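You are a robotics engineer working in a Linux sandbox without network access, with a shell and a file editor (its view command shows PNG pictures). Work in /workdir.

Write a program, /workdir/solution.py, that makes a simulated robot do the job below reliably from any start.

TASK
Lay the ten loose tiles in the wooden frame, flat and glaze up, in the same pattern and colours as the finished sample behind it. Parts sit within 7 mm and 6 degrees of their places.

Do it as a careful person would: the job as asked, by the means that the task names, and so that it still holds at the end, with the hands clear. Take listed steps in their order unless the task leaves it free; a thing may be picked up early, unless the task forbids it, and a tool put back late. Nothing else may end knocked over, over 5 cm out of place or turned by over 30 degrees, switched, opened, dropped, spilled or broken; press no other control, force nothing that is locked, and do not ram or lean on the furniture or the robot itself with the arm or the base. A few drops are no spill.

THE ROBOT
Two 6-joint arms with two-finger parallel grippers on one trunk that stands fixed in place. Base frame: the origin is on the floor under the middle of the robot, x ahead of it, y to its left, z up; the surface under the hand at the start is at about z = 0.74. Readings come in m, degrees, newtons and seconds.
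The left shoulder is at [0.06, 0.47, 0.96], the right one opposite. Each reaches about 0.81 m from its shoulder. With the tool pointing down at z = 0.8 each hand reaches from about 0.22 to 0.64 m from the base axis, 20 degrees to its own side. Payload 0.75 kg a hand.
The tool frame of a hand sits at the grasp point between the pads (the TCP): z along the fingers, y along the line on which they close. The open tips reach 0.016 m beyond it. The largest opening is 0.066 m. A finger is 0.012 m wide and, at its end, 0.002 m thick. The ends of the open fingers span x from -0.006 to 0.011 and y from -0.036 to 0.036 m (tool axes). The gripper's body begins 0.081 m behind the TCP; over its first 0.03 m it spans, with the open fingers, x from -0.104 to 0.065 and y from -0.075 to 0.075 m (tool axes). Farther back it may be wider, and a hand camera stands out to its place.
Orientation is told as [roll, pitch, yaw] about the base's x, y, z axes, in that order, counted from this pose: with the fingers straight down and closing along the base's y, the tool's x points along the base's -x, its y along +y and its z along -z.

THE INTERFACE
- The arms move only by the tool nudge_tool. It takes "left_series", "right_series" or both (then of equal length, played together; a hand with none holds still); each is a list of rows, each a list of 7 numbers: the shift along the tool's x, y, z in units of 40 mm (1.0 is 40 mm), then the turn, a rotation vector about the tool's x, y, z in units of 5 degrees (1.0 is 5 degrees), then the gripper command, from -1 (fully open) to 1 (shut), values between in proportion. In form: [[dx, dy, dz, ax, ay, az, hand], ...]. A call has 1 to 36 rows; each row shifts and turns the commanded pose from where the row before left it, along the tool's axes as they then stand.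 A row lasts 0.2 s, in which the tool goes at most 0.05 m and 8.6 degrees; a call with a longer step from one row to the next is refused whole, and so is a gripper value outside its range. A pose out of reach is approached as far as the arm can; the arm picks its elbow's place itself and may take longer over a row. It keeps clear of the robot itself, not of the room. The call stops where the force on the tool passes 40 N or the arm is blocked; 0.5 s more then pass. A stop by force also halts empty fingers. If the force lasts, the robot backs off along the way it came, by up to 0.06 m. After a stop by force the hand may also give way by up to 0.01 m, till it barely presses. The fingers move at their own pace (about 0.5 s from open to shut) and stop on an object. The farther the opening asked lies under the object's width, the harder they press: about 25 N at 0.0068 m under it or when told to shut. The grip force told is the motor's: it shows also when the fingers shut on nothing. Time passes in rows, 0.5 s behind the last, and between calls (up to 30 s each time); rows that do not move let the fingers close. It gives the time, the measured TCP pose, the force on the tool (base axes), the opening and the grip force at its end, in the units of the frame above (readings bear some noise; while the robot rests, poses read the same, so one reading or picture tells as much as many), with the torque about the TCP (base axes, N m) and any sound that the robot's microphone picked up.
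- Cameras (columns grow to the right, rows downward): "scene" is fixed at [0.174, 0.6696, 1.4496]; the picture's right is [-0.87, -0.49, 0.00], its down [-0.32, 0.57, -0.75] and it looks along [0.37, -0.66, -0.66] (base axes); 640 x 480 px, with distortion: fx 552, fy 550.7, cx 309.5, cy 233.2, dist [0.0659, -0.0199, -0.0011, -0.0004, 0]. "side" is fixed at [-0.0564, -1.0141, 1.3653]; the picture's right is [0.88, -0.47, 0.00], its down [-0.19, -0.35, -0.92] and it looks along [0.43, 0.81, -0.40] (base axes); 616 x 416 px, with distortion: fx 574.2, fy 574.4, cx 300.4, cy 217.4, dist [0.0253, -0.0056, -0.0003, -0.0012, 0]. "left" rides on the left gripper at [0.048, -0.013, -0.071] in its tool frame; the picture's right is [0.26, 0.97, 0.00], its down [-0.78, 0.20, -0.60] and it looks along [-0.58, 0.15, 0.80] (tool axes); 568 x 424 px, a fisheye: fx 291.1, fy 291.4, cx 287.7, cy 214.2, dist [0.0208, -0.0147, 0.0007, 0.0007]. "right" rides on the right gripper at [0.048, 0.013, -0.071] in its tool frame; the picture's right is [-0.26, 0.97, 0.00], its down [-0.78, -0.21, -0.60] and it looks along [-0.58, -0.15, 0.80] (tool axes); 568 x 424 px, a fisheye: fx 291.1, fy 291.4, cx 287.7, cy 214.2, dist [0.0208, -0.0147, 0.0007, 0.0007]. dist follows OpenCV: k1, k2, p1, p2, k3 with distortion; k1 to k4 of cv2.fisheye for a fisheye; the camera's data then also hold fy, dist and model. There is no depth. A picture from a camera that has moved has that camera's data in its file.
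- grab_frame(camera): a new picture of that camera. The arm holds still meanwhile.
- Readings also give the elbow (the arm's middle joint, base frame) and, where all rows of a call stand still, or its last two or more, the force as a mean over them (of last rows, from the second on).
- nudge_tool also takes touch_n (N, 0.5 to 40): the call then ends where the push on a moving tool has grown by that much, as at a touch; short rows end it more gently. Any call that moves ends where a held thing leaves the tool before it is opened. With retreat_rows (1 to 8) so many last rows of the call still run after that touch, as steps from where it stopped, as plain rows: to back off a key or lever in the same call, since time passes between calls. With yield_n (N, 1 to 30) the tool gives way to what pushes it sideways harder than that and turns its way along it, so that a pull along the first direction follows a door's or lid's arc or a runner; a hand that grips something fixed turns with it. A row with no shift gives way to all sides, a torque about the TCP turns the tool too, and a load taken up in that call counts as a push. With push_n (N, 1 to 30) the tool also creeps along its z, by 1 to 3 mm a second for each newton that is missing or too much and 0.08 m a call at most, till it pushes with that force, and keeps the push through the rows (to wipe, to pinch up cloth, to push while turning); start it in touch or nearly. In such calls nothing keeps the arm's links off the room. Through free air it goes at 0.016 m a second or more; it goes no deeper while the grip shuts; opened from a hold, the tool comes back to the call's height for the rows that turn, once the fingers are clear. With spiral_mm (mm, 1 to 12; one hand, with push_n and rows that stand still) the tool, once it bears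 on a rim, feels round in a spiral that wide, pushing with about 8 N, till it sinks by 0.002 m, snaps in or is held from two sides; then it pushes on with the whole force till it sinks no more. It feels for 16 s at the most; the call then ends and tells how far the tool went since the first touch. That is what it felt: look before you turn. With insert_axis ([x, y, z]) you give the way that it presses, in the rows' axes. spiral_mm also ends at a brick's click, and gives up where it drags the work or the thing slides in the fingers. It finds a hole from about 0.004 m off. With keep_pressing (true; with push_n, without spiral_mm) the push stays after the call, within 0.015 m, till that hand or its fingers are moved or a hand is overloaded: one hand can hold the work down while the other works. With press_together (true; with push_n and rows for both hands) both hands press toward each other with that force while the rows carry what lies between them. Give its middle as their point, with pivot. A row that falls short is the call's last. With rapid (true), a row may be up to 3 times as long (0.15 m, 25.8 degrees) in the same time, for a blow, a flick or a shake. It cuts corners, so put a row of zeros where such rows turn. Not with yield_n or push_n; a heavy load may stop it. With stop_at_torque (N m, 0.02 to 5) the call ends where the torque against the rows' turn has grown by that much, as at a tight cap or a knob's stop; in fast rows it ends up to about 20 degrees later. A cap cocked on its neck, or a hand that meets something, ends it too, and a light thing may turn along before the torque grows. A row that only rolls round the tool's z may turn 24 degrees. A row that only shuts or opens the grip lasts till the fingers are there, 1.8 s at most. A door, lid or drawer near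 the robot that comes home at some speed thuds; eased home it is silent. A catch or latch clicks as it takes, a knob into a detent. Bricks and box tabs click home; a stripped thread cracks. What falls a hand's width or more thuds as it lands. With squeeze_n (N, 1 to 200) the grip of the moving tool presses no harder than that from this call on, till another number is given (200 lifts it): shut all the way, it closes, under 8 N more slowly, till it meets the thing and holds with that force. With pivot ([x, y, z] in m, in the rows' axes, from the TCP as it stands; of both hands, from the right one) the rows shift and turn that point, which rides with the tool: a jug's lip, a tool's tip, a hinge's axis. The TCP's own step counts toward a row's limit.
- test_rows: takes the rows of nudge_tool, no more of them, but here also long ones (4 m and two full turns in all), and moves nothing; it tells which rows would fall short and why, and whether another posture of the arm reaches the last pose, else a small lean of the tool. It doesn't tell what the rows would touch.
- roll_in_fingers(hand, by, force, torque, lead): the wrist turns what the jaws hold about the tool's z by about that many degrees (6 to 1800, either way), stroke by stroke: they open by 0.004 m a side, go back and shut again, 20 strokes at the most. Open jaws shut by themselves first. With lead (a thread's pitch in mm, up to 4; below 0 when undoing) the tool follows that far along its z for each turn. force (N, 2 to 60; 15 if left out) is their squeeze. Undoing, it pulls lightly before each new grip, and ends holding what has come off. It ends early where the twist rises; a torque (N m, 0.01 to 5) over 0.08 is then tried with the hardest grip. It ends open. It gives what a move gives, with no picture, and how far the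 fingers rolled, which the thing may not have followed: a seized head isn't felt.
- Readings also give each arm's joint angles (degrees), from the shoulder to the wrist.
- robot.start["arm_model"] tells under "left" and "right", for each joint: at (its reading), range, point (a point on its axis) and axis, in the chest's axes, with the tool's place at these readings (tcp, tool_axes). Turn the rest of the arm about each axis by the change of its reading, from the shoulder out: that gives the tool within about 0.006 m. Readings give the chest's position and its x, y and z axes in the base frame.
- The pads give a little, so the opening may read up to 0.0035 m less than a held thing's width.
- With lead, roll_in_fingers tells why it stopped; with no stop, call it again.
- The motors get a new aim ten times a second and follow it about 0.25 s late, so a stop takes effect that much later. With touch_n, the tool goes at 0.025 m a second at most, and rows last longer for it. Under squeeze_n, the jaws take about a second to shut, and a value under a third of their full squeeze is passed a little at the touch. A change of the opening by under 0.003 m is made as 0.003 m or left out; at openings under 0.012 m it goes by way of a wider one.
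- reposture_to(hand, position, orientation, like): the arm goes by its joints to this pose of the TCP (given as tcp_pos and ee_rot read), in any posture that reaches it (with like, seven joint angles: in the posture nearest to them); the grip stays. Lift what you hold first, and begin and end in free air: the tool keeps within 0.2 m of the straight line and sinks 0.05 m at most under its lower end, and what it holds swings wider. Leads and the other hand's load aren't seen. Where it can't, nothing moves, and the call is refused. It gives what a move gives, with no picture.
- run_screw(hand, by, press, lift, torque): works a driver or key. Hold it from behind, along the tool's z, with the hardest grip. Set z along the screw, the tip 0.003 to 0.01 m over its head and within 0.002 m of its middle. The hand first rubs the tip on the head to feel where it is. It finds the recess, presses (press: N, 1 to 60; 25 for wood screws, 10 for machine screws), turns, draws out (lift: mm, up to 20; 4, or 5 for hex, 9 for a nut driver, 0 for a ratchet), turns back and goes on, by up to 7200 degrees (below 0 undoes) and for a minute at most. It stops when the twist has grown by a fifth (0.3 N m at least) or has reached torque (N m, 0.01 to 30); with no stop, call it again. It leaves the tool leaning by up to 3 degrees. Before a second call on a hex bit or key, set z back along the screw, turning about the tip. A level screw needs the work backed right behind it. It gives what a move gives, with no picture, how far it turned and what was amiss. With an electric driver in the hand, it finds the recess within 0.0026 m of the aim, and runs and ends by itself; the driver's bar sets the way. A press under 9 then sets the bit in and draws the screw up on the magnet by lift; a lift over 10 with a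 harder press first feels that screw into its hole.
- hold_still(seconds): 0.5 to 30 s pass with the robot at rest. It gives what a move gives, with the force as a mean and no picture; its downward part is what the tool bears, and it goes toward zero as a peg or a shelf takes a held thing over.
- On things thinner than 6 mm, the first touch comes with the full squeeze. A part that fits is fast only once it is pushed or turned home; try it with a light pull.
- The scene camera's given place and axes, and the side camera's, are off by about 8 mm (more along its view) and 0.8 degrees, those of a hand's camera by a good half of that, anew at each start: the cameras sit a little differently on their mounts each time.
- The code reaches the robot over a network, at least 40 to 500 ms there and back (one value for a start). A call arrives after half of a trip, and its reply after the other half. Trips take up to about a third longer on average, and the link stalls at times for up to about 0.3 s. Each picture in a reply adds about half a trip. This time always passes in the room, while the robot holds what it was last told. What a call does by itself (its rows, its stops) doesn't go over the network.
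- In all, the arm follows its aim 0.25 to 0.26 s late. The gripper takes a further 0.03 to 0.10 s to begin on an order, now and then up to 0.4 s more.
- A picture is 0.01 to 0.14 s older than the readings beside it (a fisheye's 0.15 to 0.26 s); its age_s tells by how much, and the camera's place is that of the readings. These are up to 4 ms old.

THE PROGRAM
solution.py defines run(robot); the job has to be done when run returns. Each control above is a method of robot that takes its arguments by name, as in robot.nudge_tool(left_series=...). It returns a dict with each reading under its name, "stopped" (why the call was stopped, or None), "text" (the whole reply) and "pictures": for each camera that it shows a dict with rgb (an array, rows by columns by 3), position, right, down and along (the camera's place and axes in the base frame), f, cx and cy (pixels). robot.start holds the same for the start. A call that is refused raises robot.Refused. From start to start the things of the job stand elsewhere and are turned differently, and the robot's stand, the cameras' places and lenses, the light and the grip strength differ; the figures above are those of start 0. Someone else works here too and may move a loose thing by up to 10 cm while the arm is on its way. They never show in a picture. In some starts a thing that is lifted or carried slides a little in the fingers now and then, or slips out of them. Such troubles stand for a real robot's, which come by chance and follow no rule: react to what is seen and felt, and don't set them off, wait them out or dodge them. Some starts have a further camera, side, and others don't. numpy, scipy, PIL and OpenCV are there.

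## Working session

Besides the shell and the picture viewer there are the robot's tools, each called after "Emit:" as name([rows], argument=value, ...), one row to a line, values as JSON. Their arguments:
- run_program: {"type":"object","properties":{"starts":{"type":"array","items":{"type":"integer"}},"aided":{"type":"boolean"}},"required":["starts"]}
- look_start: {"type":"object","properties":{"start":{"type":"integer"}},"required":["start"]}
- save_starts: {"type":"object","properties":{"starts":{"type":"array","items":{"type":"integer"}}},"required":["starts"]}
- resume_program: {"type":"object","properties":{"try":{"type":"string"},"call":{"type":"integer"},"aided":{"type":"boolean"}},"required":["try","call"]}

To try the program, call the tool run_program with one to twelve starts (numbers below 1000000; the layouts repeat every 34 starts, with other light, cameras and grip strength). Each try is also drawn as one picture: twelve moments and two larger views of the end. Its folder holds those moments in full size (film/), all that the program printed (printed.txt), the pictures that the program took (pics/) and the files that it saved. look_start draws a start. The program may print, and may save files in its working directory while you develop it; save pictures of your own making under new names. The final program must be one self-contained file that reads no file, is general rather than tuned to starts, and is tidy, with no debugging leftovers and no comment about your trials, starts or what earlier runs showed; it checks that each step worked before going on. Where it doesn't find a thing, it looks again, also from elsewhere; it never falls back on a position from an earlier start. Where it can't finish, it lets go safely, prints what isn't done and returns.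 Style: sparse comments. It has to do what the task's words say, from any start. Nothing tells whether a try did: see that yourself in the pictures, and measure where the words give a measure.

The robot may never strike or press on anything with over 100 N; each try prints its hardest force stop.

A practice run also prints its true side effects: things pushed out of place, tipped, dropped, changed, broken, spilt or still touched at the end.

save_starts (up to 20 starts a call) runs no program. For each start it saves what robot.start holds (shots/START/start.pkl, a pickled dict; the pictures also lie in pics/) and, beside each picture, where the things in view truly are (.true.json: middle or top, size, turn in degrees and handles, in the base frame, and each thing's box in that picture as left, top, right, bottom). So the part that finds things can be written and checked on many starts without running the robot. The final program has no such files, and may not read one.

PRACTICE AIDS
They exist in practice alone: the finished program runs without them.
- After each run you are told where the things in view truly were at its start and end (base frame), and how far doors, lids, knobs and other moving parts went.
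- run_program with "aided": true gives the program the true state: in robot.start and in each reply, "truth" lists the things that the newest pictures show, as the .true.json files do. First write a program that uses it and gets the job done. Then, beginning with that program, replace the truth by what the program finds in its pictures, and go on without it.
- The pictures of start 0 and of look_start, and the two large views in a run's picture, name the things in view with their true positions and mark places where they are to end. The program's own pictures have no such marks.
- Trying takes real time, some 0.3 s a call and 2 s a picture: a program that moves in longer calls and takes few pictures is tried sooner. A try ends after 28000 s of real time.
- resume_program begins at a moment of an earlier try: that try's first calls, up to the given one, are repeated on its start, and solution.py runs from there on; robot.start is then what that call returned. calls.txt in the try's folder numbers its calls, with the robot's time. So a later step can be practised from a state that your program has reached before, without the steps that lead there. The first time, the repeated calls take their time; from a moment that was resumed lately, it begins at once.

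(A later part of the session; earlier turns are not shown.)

```bash
cd /workdir/dev; ls; cat b.sh; wc -l p*.py; cat o.py; cat o_move.py
```

```text
__pycache__
b.sh
build.sh
cal1.py
cal2.py
cal3.py
cal4.py
chk1.py
chk2.py
chk3.py
col.py
d1.py
d2.py
d3.py
d4.py
d5.py
dbg.py
disc.pkl
drift.py
e1.py
e2.py
e3.py
e4.py
e5.py
e6.py
e7.py
ed.py
ev.py
fallback_021.py
fing.py
fitm.py
fitv.py
fm.py
fr.pkl
fr1.py
fr2.py
fr3.py
h1.py
ins.py
kin.py
lagT.py
lagT2.py
lagq.py
lib.py
mkpose.py
mkviews.py
mont.py
o.py
o_lim.py
o_move.py
o_prop.py
old
p1_base.py
p2_vision.py
p3_arm.py
p4_find.py
p5_world.py
p6_plan.py
p7_job.py
pf.pkl
pf.py
pf2.py
pf3.py
pose_022_start59.pkl
pose_024_start39.pkl
pose_024_start47.pkl
pose_024_start59.pkl
pose_024_start61.pkl
pose_024_start76.pkl
pose_024_start82.pkl
pose_024_start93.pkl
poses.pkl
q2.py
reach.py
rp.py
rp_a0.pkl
rp_a1.pkl
rp_base.pkl
rp_m1.pkl
rp_m2.pkl
rp_m3_0.05.pkl
rp_m3_0.1.pkl
rp_m3_0.2.pkl
rp_m4.pkl
rp_m5.pkl
rp_m5p.pkl
rp_m6.pkl
rp_m6p.pkl
rp_m7.pkl
rp_s0.pkl
rp_s1.pkl
rp_s2.pkl
rp_x.pkl
rr.py
seg.sh
shift.pkl
show.py
smp.py
smp2.py
smp3.py
sp.py
sq.py
sv.py
sv2.py
t_dbg.py
t_disc.py
t_find.py
t_plan.py
t_rep.py
t_smp.py
t_tip.py
t_tr.py
tips.py
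tips2.py
tmp_e.py
tmp_v.py
v16
v17
views.pkl
vis0.py
worst.py
x
#!/bin/bash
/workdir/dev/build.sh p1_base.py p2_vision.py p3_arm.py p4_find.py p5_world.py p6_plan.py p7_job.py "$@"; python3 -m py_compile /workdir/solution.py
   188 p1_base.py
   234 p2_vision.py
   277 p3_arm.py
   179 p4_find.py
   220 p5_world.py
   332 p6_plan.py
   422 p7_job.py
    49 pf.py
    16 pf2.py
    15 pf3.py
  1932 total
_adv = Job.advance
def advance(j, slot):
    j.count = getattr(j, 'count', 0) + 1
    w = j.world; rng = np.random.default_rng(j.count + int(abs(w.frame.p[1]) * 1e5))
    if j.count in (3, 9, 15):
        for a in j.arms: a.error = a.error + np.r_[rng.normal(size=6) * [0.5, 0.15, 0.15, 1.2, 1.2, 1.2] * DEG, np.zeros(12)]
        j.robot.log('PERTURB arms')
    if j.count in (6, 12):
        d = heading(rng.uniform(0, 6.3)) * (0.02 if j.count == 6 else 0.05); Q = about_z(rng.normal() * 2 * DEG); c = w.frame.p
        for b in [w.frame] + [t for t in w.tiles if t.carrier is w.frame]: b.p, b.R = c + d + Q @ (b.p - c), Q @ b.R
        j.robot.log('PERTURB frame', d * 1e3)
    _adv(j, slot)
Job.advance = advance
```

```bash
cd /workdir/dev; cat p7_job.py
```

```text
class Job:
    def __init__(self, robot):
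        self.robot = robot
        self.arms = [Arm(robot, name) for name in ("left", "right")]
        self.cameras = [name for name in ("scene", "side") if name in robot.start["pictures"]]
        self.arm = self.world = self.plan = self.held = self.hold = None
        self.stirred, self.inspected = [], False

    def picture(self, camera):
        return View(self.robot.grab_frame(camera=camera)["pictures"][camera])

    def glance(self, camera):
        """Look through a fixed camera."""
        view, world = self.picture(camera), self.world
        align(view, world.bodies, world.bodies, {view: full_root(0.014, DEG)}, ((30, 100), (6, 10), (3, 1)))
        return view if world.observe(view, full_root(0.003, 0.2 * DEG), []) else None

    def sight(self, view):
        """Put the working hand's view, and with it any held tile, where the arm's model has them."""
        if self.held:
            p, R, _ = self.arm.pose()
            self.held.p, self.held.R, self.held.carrier = p + R @ self.hold[0], R @ self.hold[1], view
        return self.arm.sight(view)

    def look(self, *watched, wide=False):
        """Look through the working hand's camera and bring the arm's model and the world up to date."""
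        arm, world, tile = self.arm, self.world, self.held
        view = self.picture(arm.name)
        if tile and arm.gap < WIDTH - 0.01:
            self.let_slip()
            raise Upset("the tile slipped out")
        if wide:
            steady = [body for body in world.bodies if body is not tile]
            edges = align(view, world.bodies, steady, {view: self.sight(view)}, ((70, 300), (16, 30), (4, 1)))
            if edges and edges.fit.mean() > (0.5 if self.plan else 0.3):
                arm.learn(edges.moved[view])
        root, held = self.sight(view), None
        if tile:
            held = tile, world.refit_held(view, tile, arm.tip, arm.pose()[1][:, 1])
        for other in self.stirred:
            world.refit(view, other)
        near = [body for body in world.bodies if any(np.linalg.norm(body.p - other.p) < 0.2 for other in self.stirred)]
        edges = world.observe(view, root, world.bodies if wide else [*watched, *near], held)
        if not (edges or wide):
            arm.doubt = arm.doubt + np.diag(10 * arm.PLAY) ** 2
            return self.look(*watched, wide=True)
        self.stirred = []
        if edges:
            arm.learn(edges.moved[view], edges.narrow[view])
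            if tile:
                (p, R, _), (eye, axes) = arm.pose(), arm.camera()
                Q = axes @ view.R.T
                self.hold = R.T @ (eye + Q @ (tile.p - view.p) - p), R.T @ Q @ tile.R
        else:
            self.sight(view)
        world.review(view)
        for body in watched if arm.tip[2] > CARRY_Z - 0.015 else []:
            if body.shown < 3 or body.fit < 0.3:
                body.found = bool(world.refit(view, body) or world.refit(view, body, 0.015, 12 * DEG))
        if not all(body.found for body in (world.frame, *watched)):
            raise Upset("something has moved")
        return view if edges else None

    def let_slip(self):
        tile, self.held = self.held, None
        tile.p, tile.found, tile.carrier = self.arm.tip * LEVEL + UP * FLOOR_Z, False, None

    def travel(self, tip, R, opening=None):
        """Rise, cross high enough over everything and come down to a pose."""
        arm, path = self.arm, None
        if arm.adrift:
            arm.anchor()
        boxes = self.world.boxes(self.held) if self.world else []
        points = hand_points(OPEN, 0.005)
        if self.held:
            points = np.vstack([points, self.hold[0] + self.held.corners @ self.hold[1].T])
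        if opening is not None and arm.tip[2] < CARRY_Z - 0.012:
            self.rise()
        arm.grip = arm.grip if opening is None else opening
        for height in (CARRY_Z, 0.825, 0.86, 0.91):
            over = np.r_[tip[:2], max(tip[2], height)]
            if path and not arm.postures(over, R):
                break
            up = arm.line(arm.tip + UP * max(height - arm.tip[2], 0), 0.012)
            across = arm.route(over, R, up[-1])
            path = up + up[-1:] + across + (across[-1:] + arm.route(tip, R, across[-1], 0.015) if over[2] > tip[2] else [])
            if min(clearance(p + points @ Q.T, boxes) for p, Q, _ in map(arm.pose, across)) > 0.009:
                break
        arm.follow(path)

    def rise(self, back=np.zeros(3)):
        """Back off and lift the hand straight up to carrying height."""
        arm = self.arm
        tip = arm.tip + back
        up = arm.line(tip) if back.any() else []
        arm.follow(up + [arm.approach(np.r_[tip[:2], z], arm.pose()[1], arm.q, [0, 1, 2])
                         for z in np.linspace(tip[2], max(CARRY_Z, tip[2]), 5)[1:]])

    def settle(self, point, R, offset=np.zeros(3), slack=0.001, free=True):
        """Bring a point that rides with the hand to a place: with the wrist if need be, then finely without it."""
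        arm = self.arm
        p, Q, _ = arm.pose()
        twist = turn_of(R @ Q.T)
        if free and (abs(twist[2]) > DEG or np.linalg.norm(twist) > 2.5 * DEG or np.linalg.norm(point - Q @ offset - p) > 0.015):
            arm.follow(arm.route(point - R @ offset + UP * 0.004, R, arm.q, 0.01))
        for _ in range(2):
            p, Q, _ = arm.pose()
            if np.linalg.norm(point - Q @ offset - p) > slack:
                arm.follow(arm.line(point - Q @ offset), free)

    def park(self):
        if self.arm:
            self.travel(np.array([0.25, 0.45 * self.arm.side, 0.98]), TOOL_DOWN, None if self.held else OPEN)
            self.arm = None

    def use(self, arm):
        if arm is not self.arm:
            self.park()
            self.arm = arm

    def visit(self, arm, spot, height, azimuth, lean):
        """Hold the open hand over a spot, or as near to it as the arm reaches."""
        self.use(arm)
        tip, R = np.r_[spot[:2], height], leaning(-arm.side * azimuth * DEG, lean * DEG)
        while arm.spare(tip, R) < 0.02:
            tip = tip + 0.01 * heading(bearing(arm.shoulder - tip))
        self.travel(tip, R, None if self.held else OPEN)

    def find_frame(self):
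        """Find the frame through a fixed camera, or else through a hand's; all else is placed relative to it."""
        ahead = np.array([0.55, 0, 0])
        for self.arm in self.arms:
            self.park()
        for camera in self.cameras + self.arms:
            if camera in self.arms:
                self.visit(camera, ahead - [0.12, 0, 0], 0.95, 30, 20)
                view = self.picture(camera.name)
            else:
                view = self.picture(camera)
            frame = frame_in(view, ahead, 0.3)
            if frame and frame.fit > 0.4:
                align(view, [frame], [frame], {view: full_root(0.008, 0.8 * DEG), frame: flat_root(0.03, 3 * DEG)}, ((4, 1), (3, 1)))
                self.world = World(frame)
                return self.world.take_stock(view)
        raise Stuck("the frame was not found")

    def calibrate(self, arm):
        """Learn an arm's errors from several views of the kit, and where its camera sees its fingers."""
        views = []
        for x, y, *stance in ((-0.09, 0.26, 0.92, 0, 0), (-0.07, 0.09, 0.88, 20, 30), (-0.06, 0.22, 0.84, 90, 35),
                              (-0.15, 0.2, 0.9, 30, 0), (-0.1, 0.3, 0.88, -30, 10)):
            self.visit(arm, self.world.frame.p + [x, y * arm.side, 0], *stance)
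            if view := self.look(wide=True):
                self.world.take_stock(view)
                views.append(view)
            if len(views) > 2 and (tip := seen_tip(views, arm)) is not None:
                arm.learn_tip(tip)
                return arm.find_origin(self.world.frame.p + [-0.05, 0.17 * arm.side, 0.05])
        raise Stuck("the %s hand could not be placed" % arm.name)

    def survey(self):
        """Calibrate both arms, find all tiles and read the sample."""
        world = self.world
        for arm in self.arms:
            self.calibrate(arm)
        more = itertools.product(((0.9, -30, 10), (0.86, 50, 25), (0.95, 0, -10)), (0.34, 0.18), self.arms)
        for camera in [*self.cameras, *more]:
            if len(world.readings) > 1 and world.pattern()[1] == 0:
                break
            if camera in self.cameras:
                self.park()
                view = self.glance(camera)
            else:
                stance, y, arm = camera
                self.visit(arm, world.frame.p + [-0.06, y * arm.side, 0], *stance)
                view = self.look(wide=True)
            if view:
                world.take_stock(view)
        slots, doubts = world.pattern()
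        if doubts > 2:
            raise Stuck("the tiles and the sample could not be matched")
        for slot in slots:
            slot.tile.paint(2.0 * (np.array(COLOURS) == slot.colour))
        world.tiles = world.bodies[1:]
        self.plan = Planner(world, self.arms, slots)

    def search(self, lost):
        """Look for a lost thing round its last place, then from elsewhere."""
        world = self.world
        near, far = sorted(self.arms, key=lambda arm: np.linalg.norm(arm.shoulder - lost.p))
        near, far = (self.arm, self.arm) if self.held else (near, far)
        looks = [(near, lost.p - [0.03, 0, 0], 0.9, 0, 5), (near, lost.p + [0, 0.05 * near.side, 0], 0.88, 70, 15),
                 (far, lost.p - [0.05, 0, 0], 0.92, 40, 20)]
        looks += [(arm, world.frame.p + [-0.08, y * arm.side, 0], 0.93, azimuth, 5)
                  for azimuth in (0, 45) for arm in (near, far) for y in (0.1, 0.3)]
        for stance in looks:
            self.visit(*stance)
            if lost is world.frame:
                view = self.picture(self.arm.name)
                self.arm.sight(view)
                world.refind_frame(view)
            elif view := self.look():
                world.refind_tile(view, lost)
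            if lost.found:
                return
        raise Stuck("the frame was lost" if lost is world.frame else "a %s tile was lost" % lost.colour)

    def hover(self, arm, tile, tip, R, opening):
        """Go over the place of a grasp or push and check that the tile is still as planned for."""
        before = tile.place(tile.corners)
        self.use(arm)
        self.travel(np.r_[tip[:2], max(CARRY_Z, tip[2] + 0.025)], R, opening)
        self.look(tile)
        if np.abs(tile.place(tile.corners) - before).max() > 0.005:
            raise Upset("the tile lies otherwise than thought")

    def pick(self, grasp):
        arm, tile = grasp.arm, grasp.tile
        self.hover(arm, tile, tile.place(grasp.point), tile.R @ grasp.axes, grasp.opening)
        tip, R = tile.place(grasp.point), tile.R @ grasp.axes
        self.settle(tip + UP * 0.011, R, slack=0.0015)
        self.stirred = [tile]
        for _ in range(3):
            self.settle(tip, R, slack=0.0012, free=False)
            self.look(tile)
            tip, miss = tile.place(grasp.point), tile.place(grasp.point) - arm.tip
            if np.linalg.norm(miss) > 0.009:
                raise Upset("the fingers are not round the tile")
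            if abs(miss[2]) < 0.0015 and np.linalg.norm(miss) < 0.003:
                break
        arm.fingers(0)
        if not WIDTH - 0.005 < arm.gap < WIDTH + 0.004:
            self.stirred = [tile]
            arm.fingers(grasp.opening)
            raise Upset("the grasp failed")
        p, R, _ = arm.pose()
        self.held, self.hold = tile, (R.T @ (tile.p - p) * [1, 0, 1], R.T @ tile.R)
        tile.carrier = None
        self.rise()
        self.look()

    def release_height(self, landing):
        """How far over its landing a tile has to be let go for the opening fingers to clear everything."""
        points = np.vstack([hand_points(WIDTH), hand_points(RELEASE)]) - self.hold[0]
        lifts = np.arange(0.002, 0.03, 0.0005)
        clear = clearance(landing.place + lifts[:, None, None] * UP + points @ landing.R.T, self.world.boxes(self.held)) > 0.0016
        return lifts[clear].min(initial=lifts[-1])

    def set_down(self, slot):
        arm, tile, plan = self.arm, self.held, self.plan

        def aim(before=None):
            places, yaws, costs, lined = plan.spots(slot)
            costs = costs + (60 * np.linalg.norm(places - before.place, axis=1) if before else 0)
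            landing = plan.landing(arm, tile, self.hold, (places, yaws, costs, lined), arm.pose()[1], 0 if before else 0.0015)
            if landing.cost == np.inf:
                raise Stuck("there is no place to set a tile down")
            return landing

        def miss(landing):
            p, R, _ = arm.pose()
            offsets = self.hold[0] + tile.corners @ self.hold[1].T
            return np.abs((p + offsets @ R.T - landing.place - (offsets - self.hold[0]) @ landing.R.T)[:, :2]).max()

        landing = aim()
        self.travel((landing.place - landing.R @ self.hold[0]) * LEVEL + UP * CARRY_Z, landing.R)
        self.look()
        landing = aim(landing)
        for hovering in (True, False):
            for _ in range(3):
                if miss(landing) > (0.03 if hovering else 0.004):
                    raise Upset("the tile is not over its place")
                lift = self.release_height(plan.snug(arm, slot, landing, self.hold))
                self.settle(landing.place + UP * (max(lift + 0.004, THICK + 0.0035) if hovering else lift),
                            landing.R, self.hold[0], 0.0008, hovering)
                self.look()
                landing = aim(landing)
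                if miss(landing) < (0.0014 if hovering else 0.002):
                    break
        for _ in range(2):
            snug = plan.snug(arm, slot, landing, self.hold)
            if np.abs(snug.place - tile.p)[:2].max() > 0.001:
                self.settle(snug.place + UP * self.release_height(snug), snug.R, self.hold[0], 0.0008, False)
                self.look()
        p, R, _ = arm.pose()
        tile.p, tile.R = p + R @ self.hold[0], R @ self.hold[1]
        self.world.lay(tile)
        self.held, self.stirred = None, [tile]
        arm.fingers(RELEASE)
        self.rise()
        self.look(tile)

    def push(self, push):
        arm, tile, frame = push.arm, push.tile, self.world.frame

        def start():
            depth = tile.half[2] - push.contact[2]
            return tile.place(push.contact - push.way * push.standoff) - nose(push.axes, depth, tile.R @ push.normal)

        self.hover(arm, tile, start(), push.axes, 0)
        self.settle(start() + UP * 0.01, push.axes, slack=0.0015)
        self.settle(start(), push.axes, free=False)
        self.look(tile)
        self.stirred = [tile]
        if arm.tip[2] > start()[2] + 0.003:
            raise Upset("the fingers did not get down beside the tile")
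        way, touch = tile.R @ push.way, tile.place(push.contact)
        length = max((frame.place(push.end) - touch) @ way, 0)
        for stage in np.linspace(0, length, int(length / 0.012) + 2)[1:].tolist() + [length]:
            p, R, _ = arm.pose()
            goal = touch + way * stage - nose(R, tile.half[2] - push.contact[2], tile.R @ push.normal)
            if (goal - p) @ way > 0.001:
                arm.follow(arm.line(goal, 0.004), False)
            if (goal - arm.tip) @ way > 0.007:
                break
        tile.p = tile.p + way * LEVEL * max(stage - (goal - arm.tip) @ way, 0)
        self.rise(-way * 0.003)
        self.look(tile)

    def recover(self):
        """Get the hand up and clear after an upset, and see how things stand."""
        arm = self.arm
        if self.held and arm.gap < WIDTH - 0.01:
            self.let_slip()
        self.rise()
        if self.plan and self.world.frame.found:
            self.look()

    def advance(self, slot):
        self.plan.arm, self.inspected = self.arm, False
        slot.tries += 1
        if slot.tries > 30:
            raise Stuck("%s would not go in" % slot)
        move = self.plan.next_move(slot)
        if isinstance(move, Push):
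            self.push(move)
        elif move:
            self.pick(move)
        elif self.world.seated(slot, *LOOSE):
            slot.done = True
        else:
            slot.tries += 3
            slot.tile.found = False

    def inspect(self):
        """Look the finished work over with both hands; it takes both views to tell a propped tile from a shifted one."""
        world, views = self.world, []
        for arm in sorted(self.arms, key=lambda arm: arm is not self.arm):
            self.visit(arm, world.frame.p + [-0.04, 0.05 * arm.side, 0], 0.87, 45, 25)
            self.stirred = list(world.tiles)
            views.append(self.look())
        if not all(views):
            raise Upset("the work could not be checked")
        align(views[0], world.bodies, world.bodies, {views[0]: full_root(0.001, 0.3 * DEG)}, ((5, 1), (3, 1)))
        for tile in world.bodies[1:]:
            tile.found = bool(world.refit(views[1], tile, 0.004, 3 * DEG, views[0]))
        self.inspected = True

    def open_slots(self):
        for slot in self.plan.slots:
            bounds = LIMIT if slot.tries > 20 else LOOSE if slot.done or slot.tries > 5 else TIGHT
            slot.done = self.world.seated(slot, *bounds) and slot.tile is not self.held
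        return [slot for slot in self.plan.slots if not slot.done]

    def step(self):
        """Do the next thing; False once all tiles have been seen in their places."""
        world = self.world
        if not self.plan:
            self.survey() if world else self.find_frame()
            return True
        slots = self.open_slots()
        lost = [body for body in (world.frame, *world.tiles) if not body.found]
        if lost and (lost[0] is world.frame or not self.held):
            self.search(lost[0])
        elif self.held:
            self.set_down(next(slot for slot in slots if slot.tile is self.held))
        elif slots:
            self.advance(min(slots, key=lambda slot: np.abs(world.frame.local(slot.tile.p)).max() > FRAME_OUT + 0.01))
        elif not self.inspected:
            self.inspect()
        else:
            return False
        return True

    def work(self, step, tries):
        """Repeat a step until it says that it is through, recovering from upsets."""
        upset = False
        for _ in range(tries):
            try:
                if upset and self.arm:
                    self.recover()
                upset = False
                if not step():
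                    return
            except (Upset, self.robot.Refused):
                upset = True
        raise Stuck("too many steps went wrong")

    def withdraw(self):
        """Set down anything held where the hand is and take the hand away."""
        if self.held:
            arm = self.arm
            middle = arm.tip + arm.pose()[1] @ self.hold[0]
            drop = self.world.support(self.held) - 0.003
            arm.follow(arm.line(arm.tip - UP * np.clip(drop, 0, middle[2] - BOARD_Z)), False)
            arm.fingers(RELEASE)
            self.held = None
        self.park()


def run(robot):
    job = Job(robot)
    try:
        job.work(job.step, 250)
        print("All tiles are laid.")
    except Stuck as trouble:
        left = [str(slot) for slot in job.open_slots()] if job.plan else ["all tiles"]
        print("Stopped, as %s. Not laid: %s." % (trouble, "; ".join(left) or "none"))
    try:
        job.work(job.withdraw, 4)
    except Stuck:
        print("The hand could not be taken away.")
```

```bash
cd /workdir; cat dev/h1.py; grep -n -B3 -A3 NOFIT runs/025_start127/log.txt | cut -c1-220 | head -150
```

```text
import sys, time, traceback, pickle
sys.path.insert(0, '/workdir/dev')
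from dbg import Rec, overlay, dump, undump
RESUME, CUT = None, 9999
_run = run
def run(robot):
    robot = Rec(robot); L = robot.log; S = {'n': 0, 'job': None}
    def name(t): return 'frame' if isinstance(t, Frame) else '%s%d' % (t.colour[0].upper(), t.cells) + ('#%d' % S['job'].world.tiles.index(t) if t in S['job'].world.tiles else '')
    def loc(t):
        w = S['job'].world
        s = '%s(%.1f,%.1f,%.1f y%.1f t%.1f%s fit%.2f/%d)' % (name(t), *(w.frame.local(t.p) * 1e3), (t.yaw - w.frame.yaw) / DEG, t.tilt / DEG, '' if t.flat else ' PROP', t.fit, t.shown)
        if not t.found: s += 'LOST'
        T = robot.truth or []
        fr = [x for x in T if x['name'] == 'wooden frame']
        if fr: S['fr'] = fr[0]
        c = [x for x in T if x['name'] == ('oblong tile' if getattr(t, 'cells', 0) == 2 else 'square tile')]
        if c and 'fr' in S and t is not w.frame:
            F = Frame(S['fr']['centre'], wrap(S['fr']['yaw'] * DEG, np.pi / 2))
            x = min(c, key=lambda x: np.linalg.norm(F.local(np.array(x['centre'])) - w.frame.local(t.p)))
            d = (F.local(np.array(x['centre'])) - w.frame.local(t.p)) * 1e3
            s += ' true+(%.1f,%.1f,%.1f y%.1f t%.0f)' % (*d, wrap(x['yaw'] * DEG - F.yaw - t.yaw + w.frame.yaw, t.period) / DEG, x['tilt'])
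        return s
    def wrapm(cls, k, before=None, after=None):
        f = getattr(cls, k)
        def g(self, *a, **kw):
            if before: before(self, *a, **kw)
            r = None
            try:
                r = f(self, *a, **kw); return r
            finally:
                if after: after(self, r, *a, **kw)
        setattr(cls, k, g)
    wrapm(Job, '__init__', after=lambda j, r, *a: S.update(job=j))
    def obs(w, e, view, *a, **k):
        S['n'] += 1; S['e'] = e
        overlay(view, e, 'v%03d.jpg' % robot.n)
    wrapm(World, 'observe', after=obs)
    def looked(j, r, *watched, **k):
        e = S.get('e')
        L('  look', j.arm.name[0], 'fit %.2f' % e.fit.mean() if e else 'NOFIT', 'tip', np.round(j.world.frame.local(j.arm.tip) * 1e3, 1), *[loc(t) for t in ([j.held] if j.held else []) + list(watched)])
    def prelook(j, *w, **k): dump((j, w, k), 'l%03d.pkl' % (robot.n + 1), globals())
    def pic(j, v, c):
        with open('p%03d.pkl' % robot.n, 'wb') as f: pickle.dump((robot.last['pictures'][c], robot.truth, S.get('fr')), f)
    wrapm(Job, 'picture', after=pic)
    wrapm(Job, 'look', before=prelook, after=looked)
    mf = open('moves.txt', 'w')
    def pre(a, path, free=True): S['q0'] = a.q
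    def post(a, r, path, free=True):
        r2 = lambda v: np.round(v, 2).tolist()
        print(robot.n, a.name[0], int(free), 'dq', r2((path[-1] - S['q0']) / DEG), 'miss', r2((a.q - path[-1]) / DEG), 'lag', r2((a.q - a.command) / DEG), 'mm', r2((a.tip - a.pose(path[-1])[0]) * 1e3), 'q5 %.0f' % (a.q[4] / DEG), file=mf, flush=True)
    wrapm(Arm, 'follow', before=pre, after=post)
    def mv(j, m):
        R = m.axes if isinstance(m, Push) else m.tile.R @ m.axes
        L('PUSH' if isinstance(m, Push) else 'PICK', m.arm.name, loc(m.tile), 'az%d lean%d' % (bearing(R[:, 2]) / DEG, np.arccos(-R[2, 2]) / DEG), 'cost', m.cost,
          *(['dir%d len%.1f' % (bearing(m.tile.R @ m.way) / DEG, np.linalg.norm(j.world.frame.place(m.end) - m.tile.place(m.contact)) * 1e3), 'at', m.contact * 1e3] if isinstance(m, Push) else ['pt', m.point * 1e3, 'open', m.opening * 1e3]))
    wrapm(Job, 'pick', before=mv); wrapm(Job, 'push', before=mv)
    wrapm(Job, 'set_down', before=lambda j, s: L('SET', str(s), 'slot', s.middle * 1e3, 'hold', j.hold[0] * 1e3, 'gap', j.arm.gap * 1e3), after=lambda j, r, s: L('  misfit', np.array(j.world.misfit(s)) * [1e3, 1 / DEG]))
    wrapm(Job, 'release_height', after=lambda j, r, l: L('  landing', np.round(j.world.frame.local(l.place) * 1e3, 1), 'lift', r * 1e3, 'cost', l.cost))
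    wrapm(Job, 'search', before=lambda j, t: L('SEARCH', loc(t)), after=lambda j, r, t: L('  ->', loc(t)))
    wrapm(Job, 'recover', before=lambda j: L('RECOVER'))
    wrapm(Job, 'inspect', after=lambda j, r: L('INSPECTED', *['\n   %s %s' % (np.round(np.array(j.world.misfit(s)) * [1e3, 1 / DEG], 1), loc(s.tile)) for s in j.plan.slots]))
    def surveyed(j, r):
        L('SURVEY', 'frame', j.world.frame.p * 1e3, j.world.frame.yaw / DEG, 'readings', len(j.world.readings), *['\n   ' + loc(t) + str(np.round(t.hues, 2)) for t in j.world.tiles])
        for a in j.arms: L(a.name, 'err', a.error[:6] / DEG, a.error[6:9] * 1e3, a.error[9:12] / DEG, a.error[12:15] * 1e3, a.error[15:] * 1e3, 'origin', a.origin * 1e3)
        if j.plan: L(*['\n   %s <- %s' % (s, name(s.tile)) for s in j.plan.slots])
    wrapm(Job, 'survey', after=surveyed)
    wrapm(World, 'take_stock', after=lambda w, r, v: L('  stock', len(w.bodies) - 1, 'of', len(w.sighted), 'readings', len(w.readings)))
    def snap(j, slot): dump((j, slot), 's%03d.pkl' % robot.n, globals())
    wrapm(Job, 'advance', before=snap)
    Upset.__init__ = lambda s, *a: (Exception.__init__(s, *a), L('UPSET', *a))[0]
    Stuck.__init__ = lambda s, *a: (Exception.__init__(s, *a), L('STUCK', *a))[0]
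    t0 = time.process_time()
    if RESUME:
        old = undump('/workdir/runs/%s/s%03d.pkl' % RESUME[:2], globals(), robot)[0]; robot.n = RESUME[1]
        def init(j, r): j.__dict__.update(old.__dict__); S['job'] = j
        Job.__init__ = init
    def cut(j, s):
        if robot.n > CUT: raise Stuck('cut')
    wrapm(Job, 'advance', before=cut)
    try:
        _run(robot)
    except Exception:
        L(traceback.format_exc()); print(traceback.format_exc()[-600:])
    L('END cpu', time.process_time() - t0)
    print('calls', robot.n, 'clock', robot.clock)
160-[278 400s]   misfit [40.0, 0.0]
161-[278 400s] PUSH right Y1#7(38.0,-75.9,5.0 y90.0 t0.0 fit0.59/18) true+(-0.0,-0.1,0.0 y-0.0 t0) az35 lean47 cost 0.38 dir0 len23.0 at [-0.0, 25.0, 0.3]
162-[280 406s]   look r fit 0.56 tip [6.6, -80.7, 41.5] Y1#7(39.3,-75.2,5.0 y90.4 t0.0 fit0.57/26) true+(-1.3,-0.8,0.0 y-0.4 t0)
163:[287 412s]   look r NOFIT tip [3.6, -75.1, 5.0] Y1#7(39.3,-75.2,5.0 y90.4 t0.0 fit0.03/8) true+(-1.3,-0.8,0.0 y-0.4 t0)
164:[287 412s]   look r NOFIT tip [3.6, -75.1, 5.0] Y1#7(39.3,-75.2,5.0 y90.4 t0.0 fit0.03/8) true+(-1.3,-0.8,0.0 y-0.4 t0)
165:[292 418s]   look r NOFIT tip [30.6, -75.8, 41.4] Y1#7(61.7,-91.2,5.0 y81.9 t0.0 fit0.60/19) true+(-12.7,15.2,0.0 y1.1 t0)
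166:[292 418s]   look r NOFIT tip [30.6, -75.8, 41.4] Y1#7(61.7,-91.2,5.0 y81.9 t0.0 fit0.60/19) true+(-12.7,15.2,0.0 y1.1 t0)
167-[292 418s] PUSH right Y1#7(61.7,-91.2,5.0 y81.9 t0.0 fit0.60/19) true+(-12.7,15.2,0.0 y1.1 t0) az8 lean47 cost 0.76 dir1 len17.0 at [-9.0, 25.0, 0.3]
168-[295 422s]   look r fit 0.56 tip [11.9, -86.8, 26.0] Y1#7(49.2,-76.8,5.0 y84.0 t0.0 fit0.54/21) true+(-0.2,0.8,0.0 y-1.0 t0)
169-[295 422s]   look r fit 0.56 tip [11.9, -86.8, 26.0] Y1#7(49.2,-76.8,5.0 y84.0 t0.0 fit0.54/21) true+(-0.2,0.8,0.0 y-1.0 t0)
--
188-[335 470s]   look r fit 0.43 tip [134.2, -254.2, 40.9] G2#2(104.6,-235.5,-7.0 y91.5 t0.0 fit0.63/18) true+(-14.6,0.5,0.0 y0.5 t0)
189-[335 470s] UPSET the tile lies otherwise than thought
190-[335 470s] RECOVER
191:[338 472s]   look r NOFIT tip [134.5, -254.6, 40.9]
192:[338 472s]   look r NOFIT tip [134.5, -254.6, 40.9]
193-[338 472s] PUSH right G2#2(104.6,-235.5,-7.0 y91.5 t0.0 fit0.03/14) true+(-14.6,0.5,0.0 y0.5 t0) az16 lean37 cost 0.6 dir178 len23.0 at [-36.0, -25.0, 0.3]
194:[341 475s]   look r NOFIT tip [143.3, -271.1, 38.5] G2#2(93.1,-217.0,-0.3 y98.0 t5.3 PROP fit0.48/10) true+(-3.1,-18.0,-6.7 y-6.0 t0)
195:[341 475s]   look r NOFIT tip [143.3, -271.1, 38.5] G2#2(93.1,-217.0,-0.3 y98.0 t5.3 PROP fit0.48/10) true+(-3.1,-18.0,-6.7 y-6.0 t0)
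196-[341 475s] UPSET the tile lies otherwise than thought
197-[341 475s] RECOVER
198-[343 477s]   look r fit 0.39 tip [141.2, -275.7, 41.7]
199-[343 477s] PUSH right G2#2(92.8,-216.9,-0.3 y98.1 t5.2 PROP fit0.64/11) true+(-2.8,-18.1,-6.7 y-6.1 t0) az25 lean37 cost 0.62 dir-85 len15.0 at [50.6, -0.1, 0.3]
200:[346 480s]   look r NOFIT tip [87.9, -153.3, 39.2] G2#2(92.8,-216.9,-0.3 y98.1 t5.2 PROP fit0.74/17) true+(-2.8,-18.1,-6.7 y-6.1 t0)
201:[346 480s]   look r NOFIT tip [87.9, -153.3, 39.2] G2#2(92.8,-216.9,-0.3 y98.1 t5.2 PROP fit0.74/17) true+(-2.8,-18.1,-6.7 y-6.1 t0)
202:[352 486s]   look r NOFIT tip [89.7, -153.5, 6.5] G2#2(92.8,-216.9,-0.3 y98.1 t5.2 PROP fit0.60/13) true+(-2.8,-18.1,-6.7 y-6.1 t0)
203:[352 486s]   look r NOFIT tip [89.7, -153.5, 6.5] G2#2(92.8,-216.9,-0.3 y98.1 t5.2 PROP fit0.60/13) true+(-2.8,-18.1,-6.7 y-6.1 t0)
204-[357 493s] UPSET something has moved
205-[357 493s]   look r fit 0.37 tip [89.2, -177.9, 41.0] G2#2(92.9,-224.2,-2.0 y94.8 t2.7 PROP fit0.74/25) true+(-2.9,-11.8,-5.0 y-2.8 t0)
206-[357 493s] RECOVER
--
302-[543 746s]   misfit [2.33, 0.74]
303-[543 746s] PUSH right G2#2(25.1,-50.2,5.0 y87.2 t0.0 fit0.85/12) true+(-0.1,-0.8,0.0 y-0.2 t0) az37 lean47 cost 0.7 dir-3 len6.1 at [-16.54, 25.0, 0.3]
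304-[546 759s]   look r fit 0.62 tip [-6.5, -72.0, 37.9] G2#2(24.8,-50.9,5.0 y85.6 t0.0 fit0.68/28) true+(0.2,-0.1,0.0 y1.4 t0)
305:[551 764s]   look r NOFIT tip [-12.2, -65.8, 5.3] G2#2(24.8,-50.9,5.0 y85.6 t0.0 fit0.11/10) true+(0.2,-0.1,0.0 y1.4 t0)
306:[551 764s]   look r NOFIT tip [-12.2, -65.8, 5.3] G2#2(24.8,-50.9,5.0 y85.6 t0.0 fit0.11/10) true+(0.2,-0.1,0.0 y1.4 t0)
307-[554 768s]   look r fit 0.51 tip [-5.1, -66.1, 40.5] G2#2(26.5,-53.7,5.0 y85.7 t0.0 fit0.71/21) true+(-1.5,2.7,0.0 y1.3 t0)
308-[554 768s] PUSH right G2#2(26.5,-53.7,5.0 y85.7 t0.0 fit0.71/21) true+(-1.5,2.7,0.0 y1.3 t0) az37 lean47 cost 0.21 dir-7 len5.9 at [-16.73, 25.0, 0.3]
309-[556 770s]   look r fit 0.60 tip [-9.2, -66.6, 37.5] G2#2(25.7,-51.1,5.0 y85.8 t0.0 fit0.68/27) true+(-0.7,0.1,0.0 y1.2 t0)
--
311-[565 780s]   look r fit 0.60 tip [0.4, -69.5, 38.7] G2#2(29.7,-51.9,5.0 y88.8 t0.0 fit0.65/27) true+(-0.7,2.9,0.0 y1.2 t0)
312-[565 780s] PICK right W2#4(-75.1,-240.2,-7.0 y95.8 t0.0 fit0.00/0) true+(-5.9,5.2,0.0 y-1.8 t0) az92 lean35 cost 0.18 pt [0.0, 0.0, 0.0] open 66.0
313-[568 785s] UPSET something has moved
314:[568 785s]   look r NOFIT tip [-71.8, -238.1, 41.4] W2#4(-75.1,-240.2,-7.0 y95.8 t0.0 fit0.18/13)LOST true+(-5.9,5.2,0.0 y-1.8 t0)
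315:[568 785s]   look r NOFIT tip [-71.8, -238.1, 41.4] W2#4(-75.1,-240.2,-7.0 y95.8 t0.0 fit0.18/13)LOST true+(-5.9,5.2,0.0 y-1.8 t0)
316-[568 785s] RECOVER
317-[570 788s]   look r fit 0.62 tip [-75.1, -247.3, 41.8]
318-[570 788s] SEARCH W2#4(-76.4,-240.1,-7.0 y95.6 t0.0 fit0.18/13)LOST true+(-4.6,5.1,0.0 y-1.6 t0)
```

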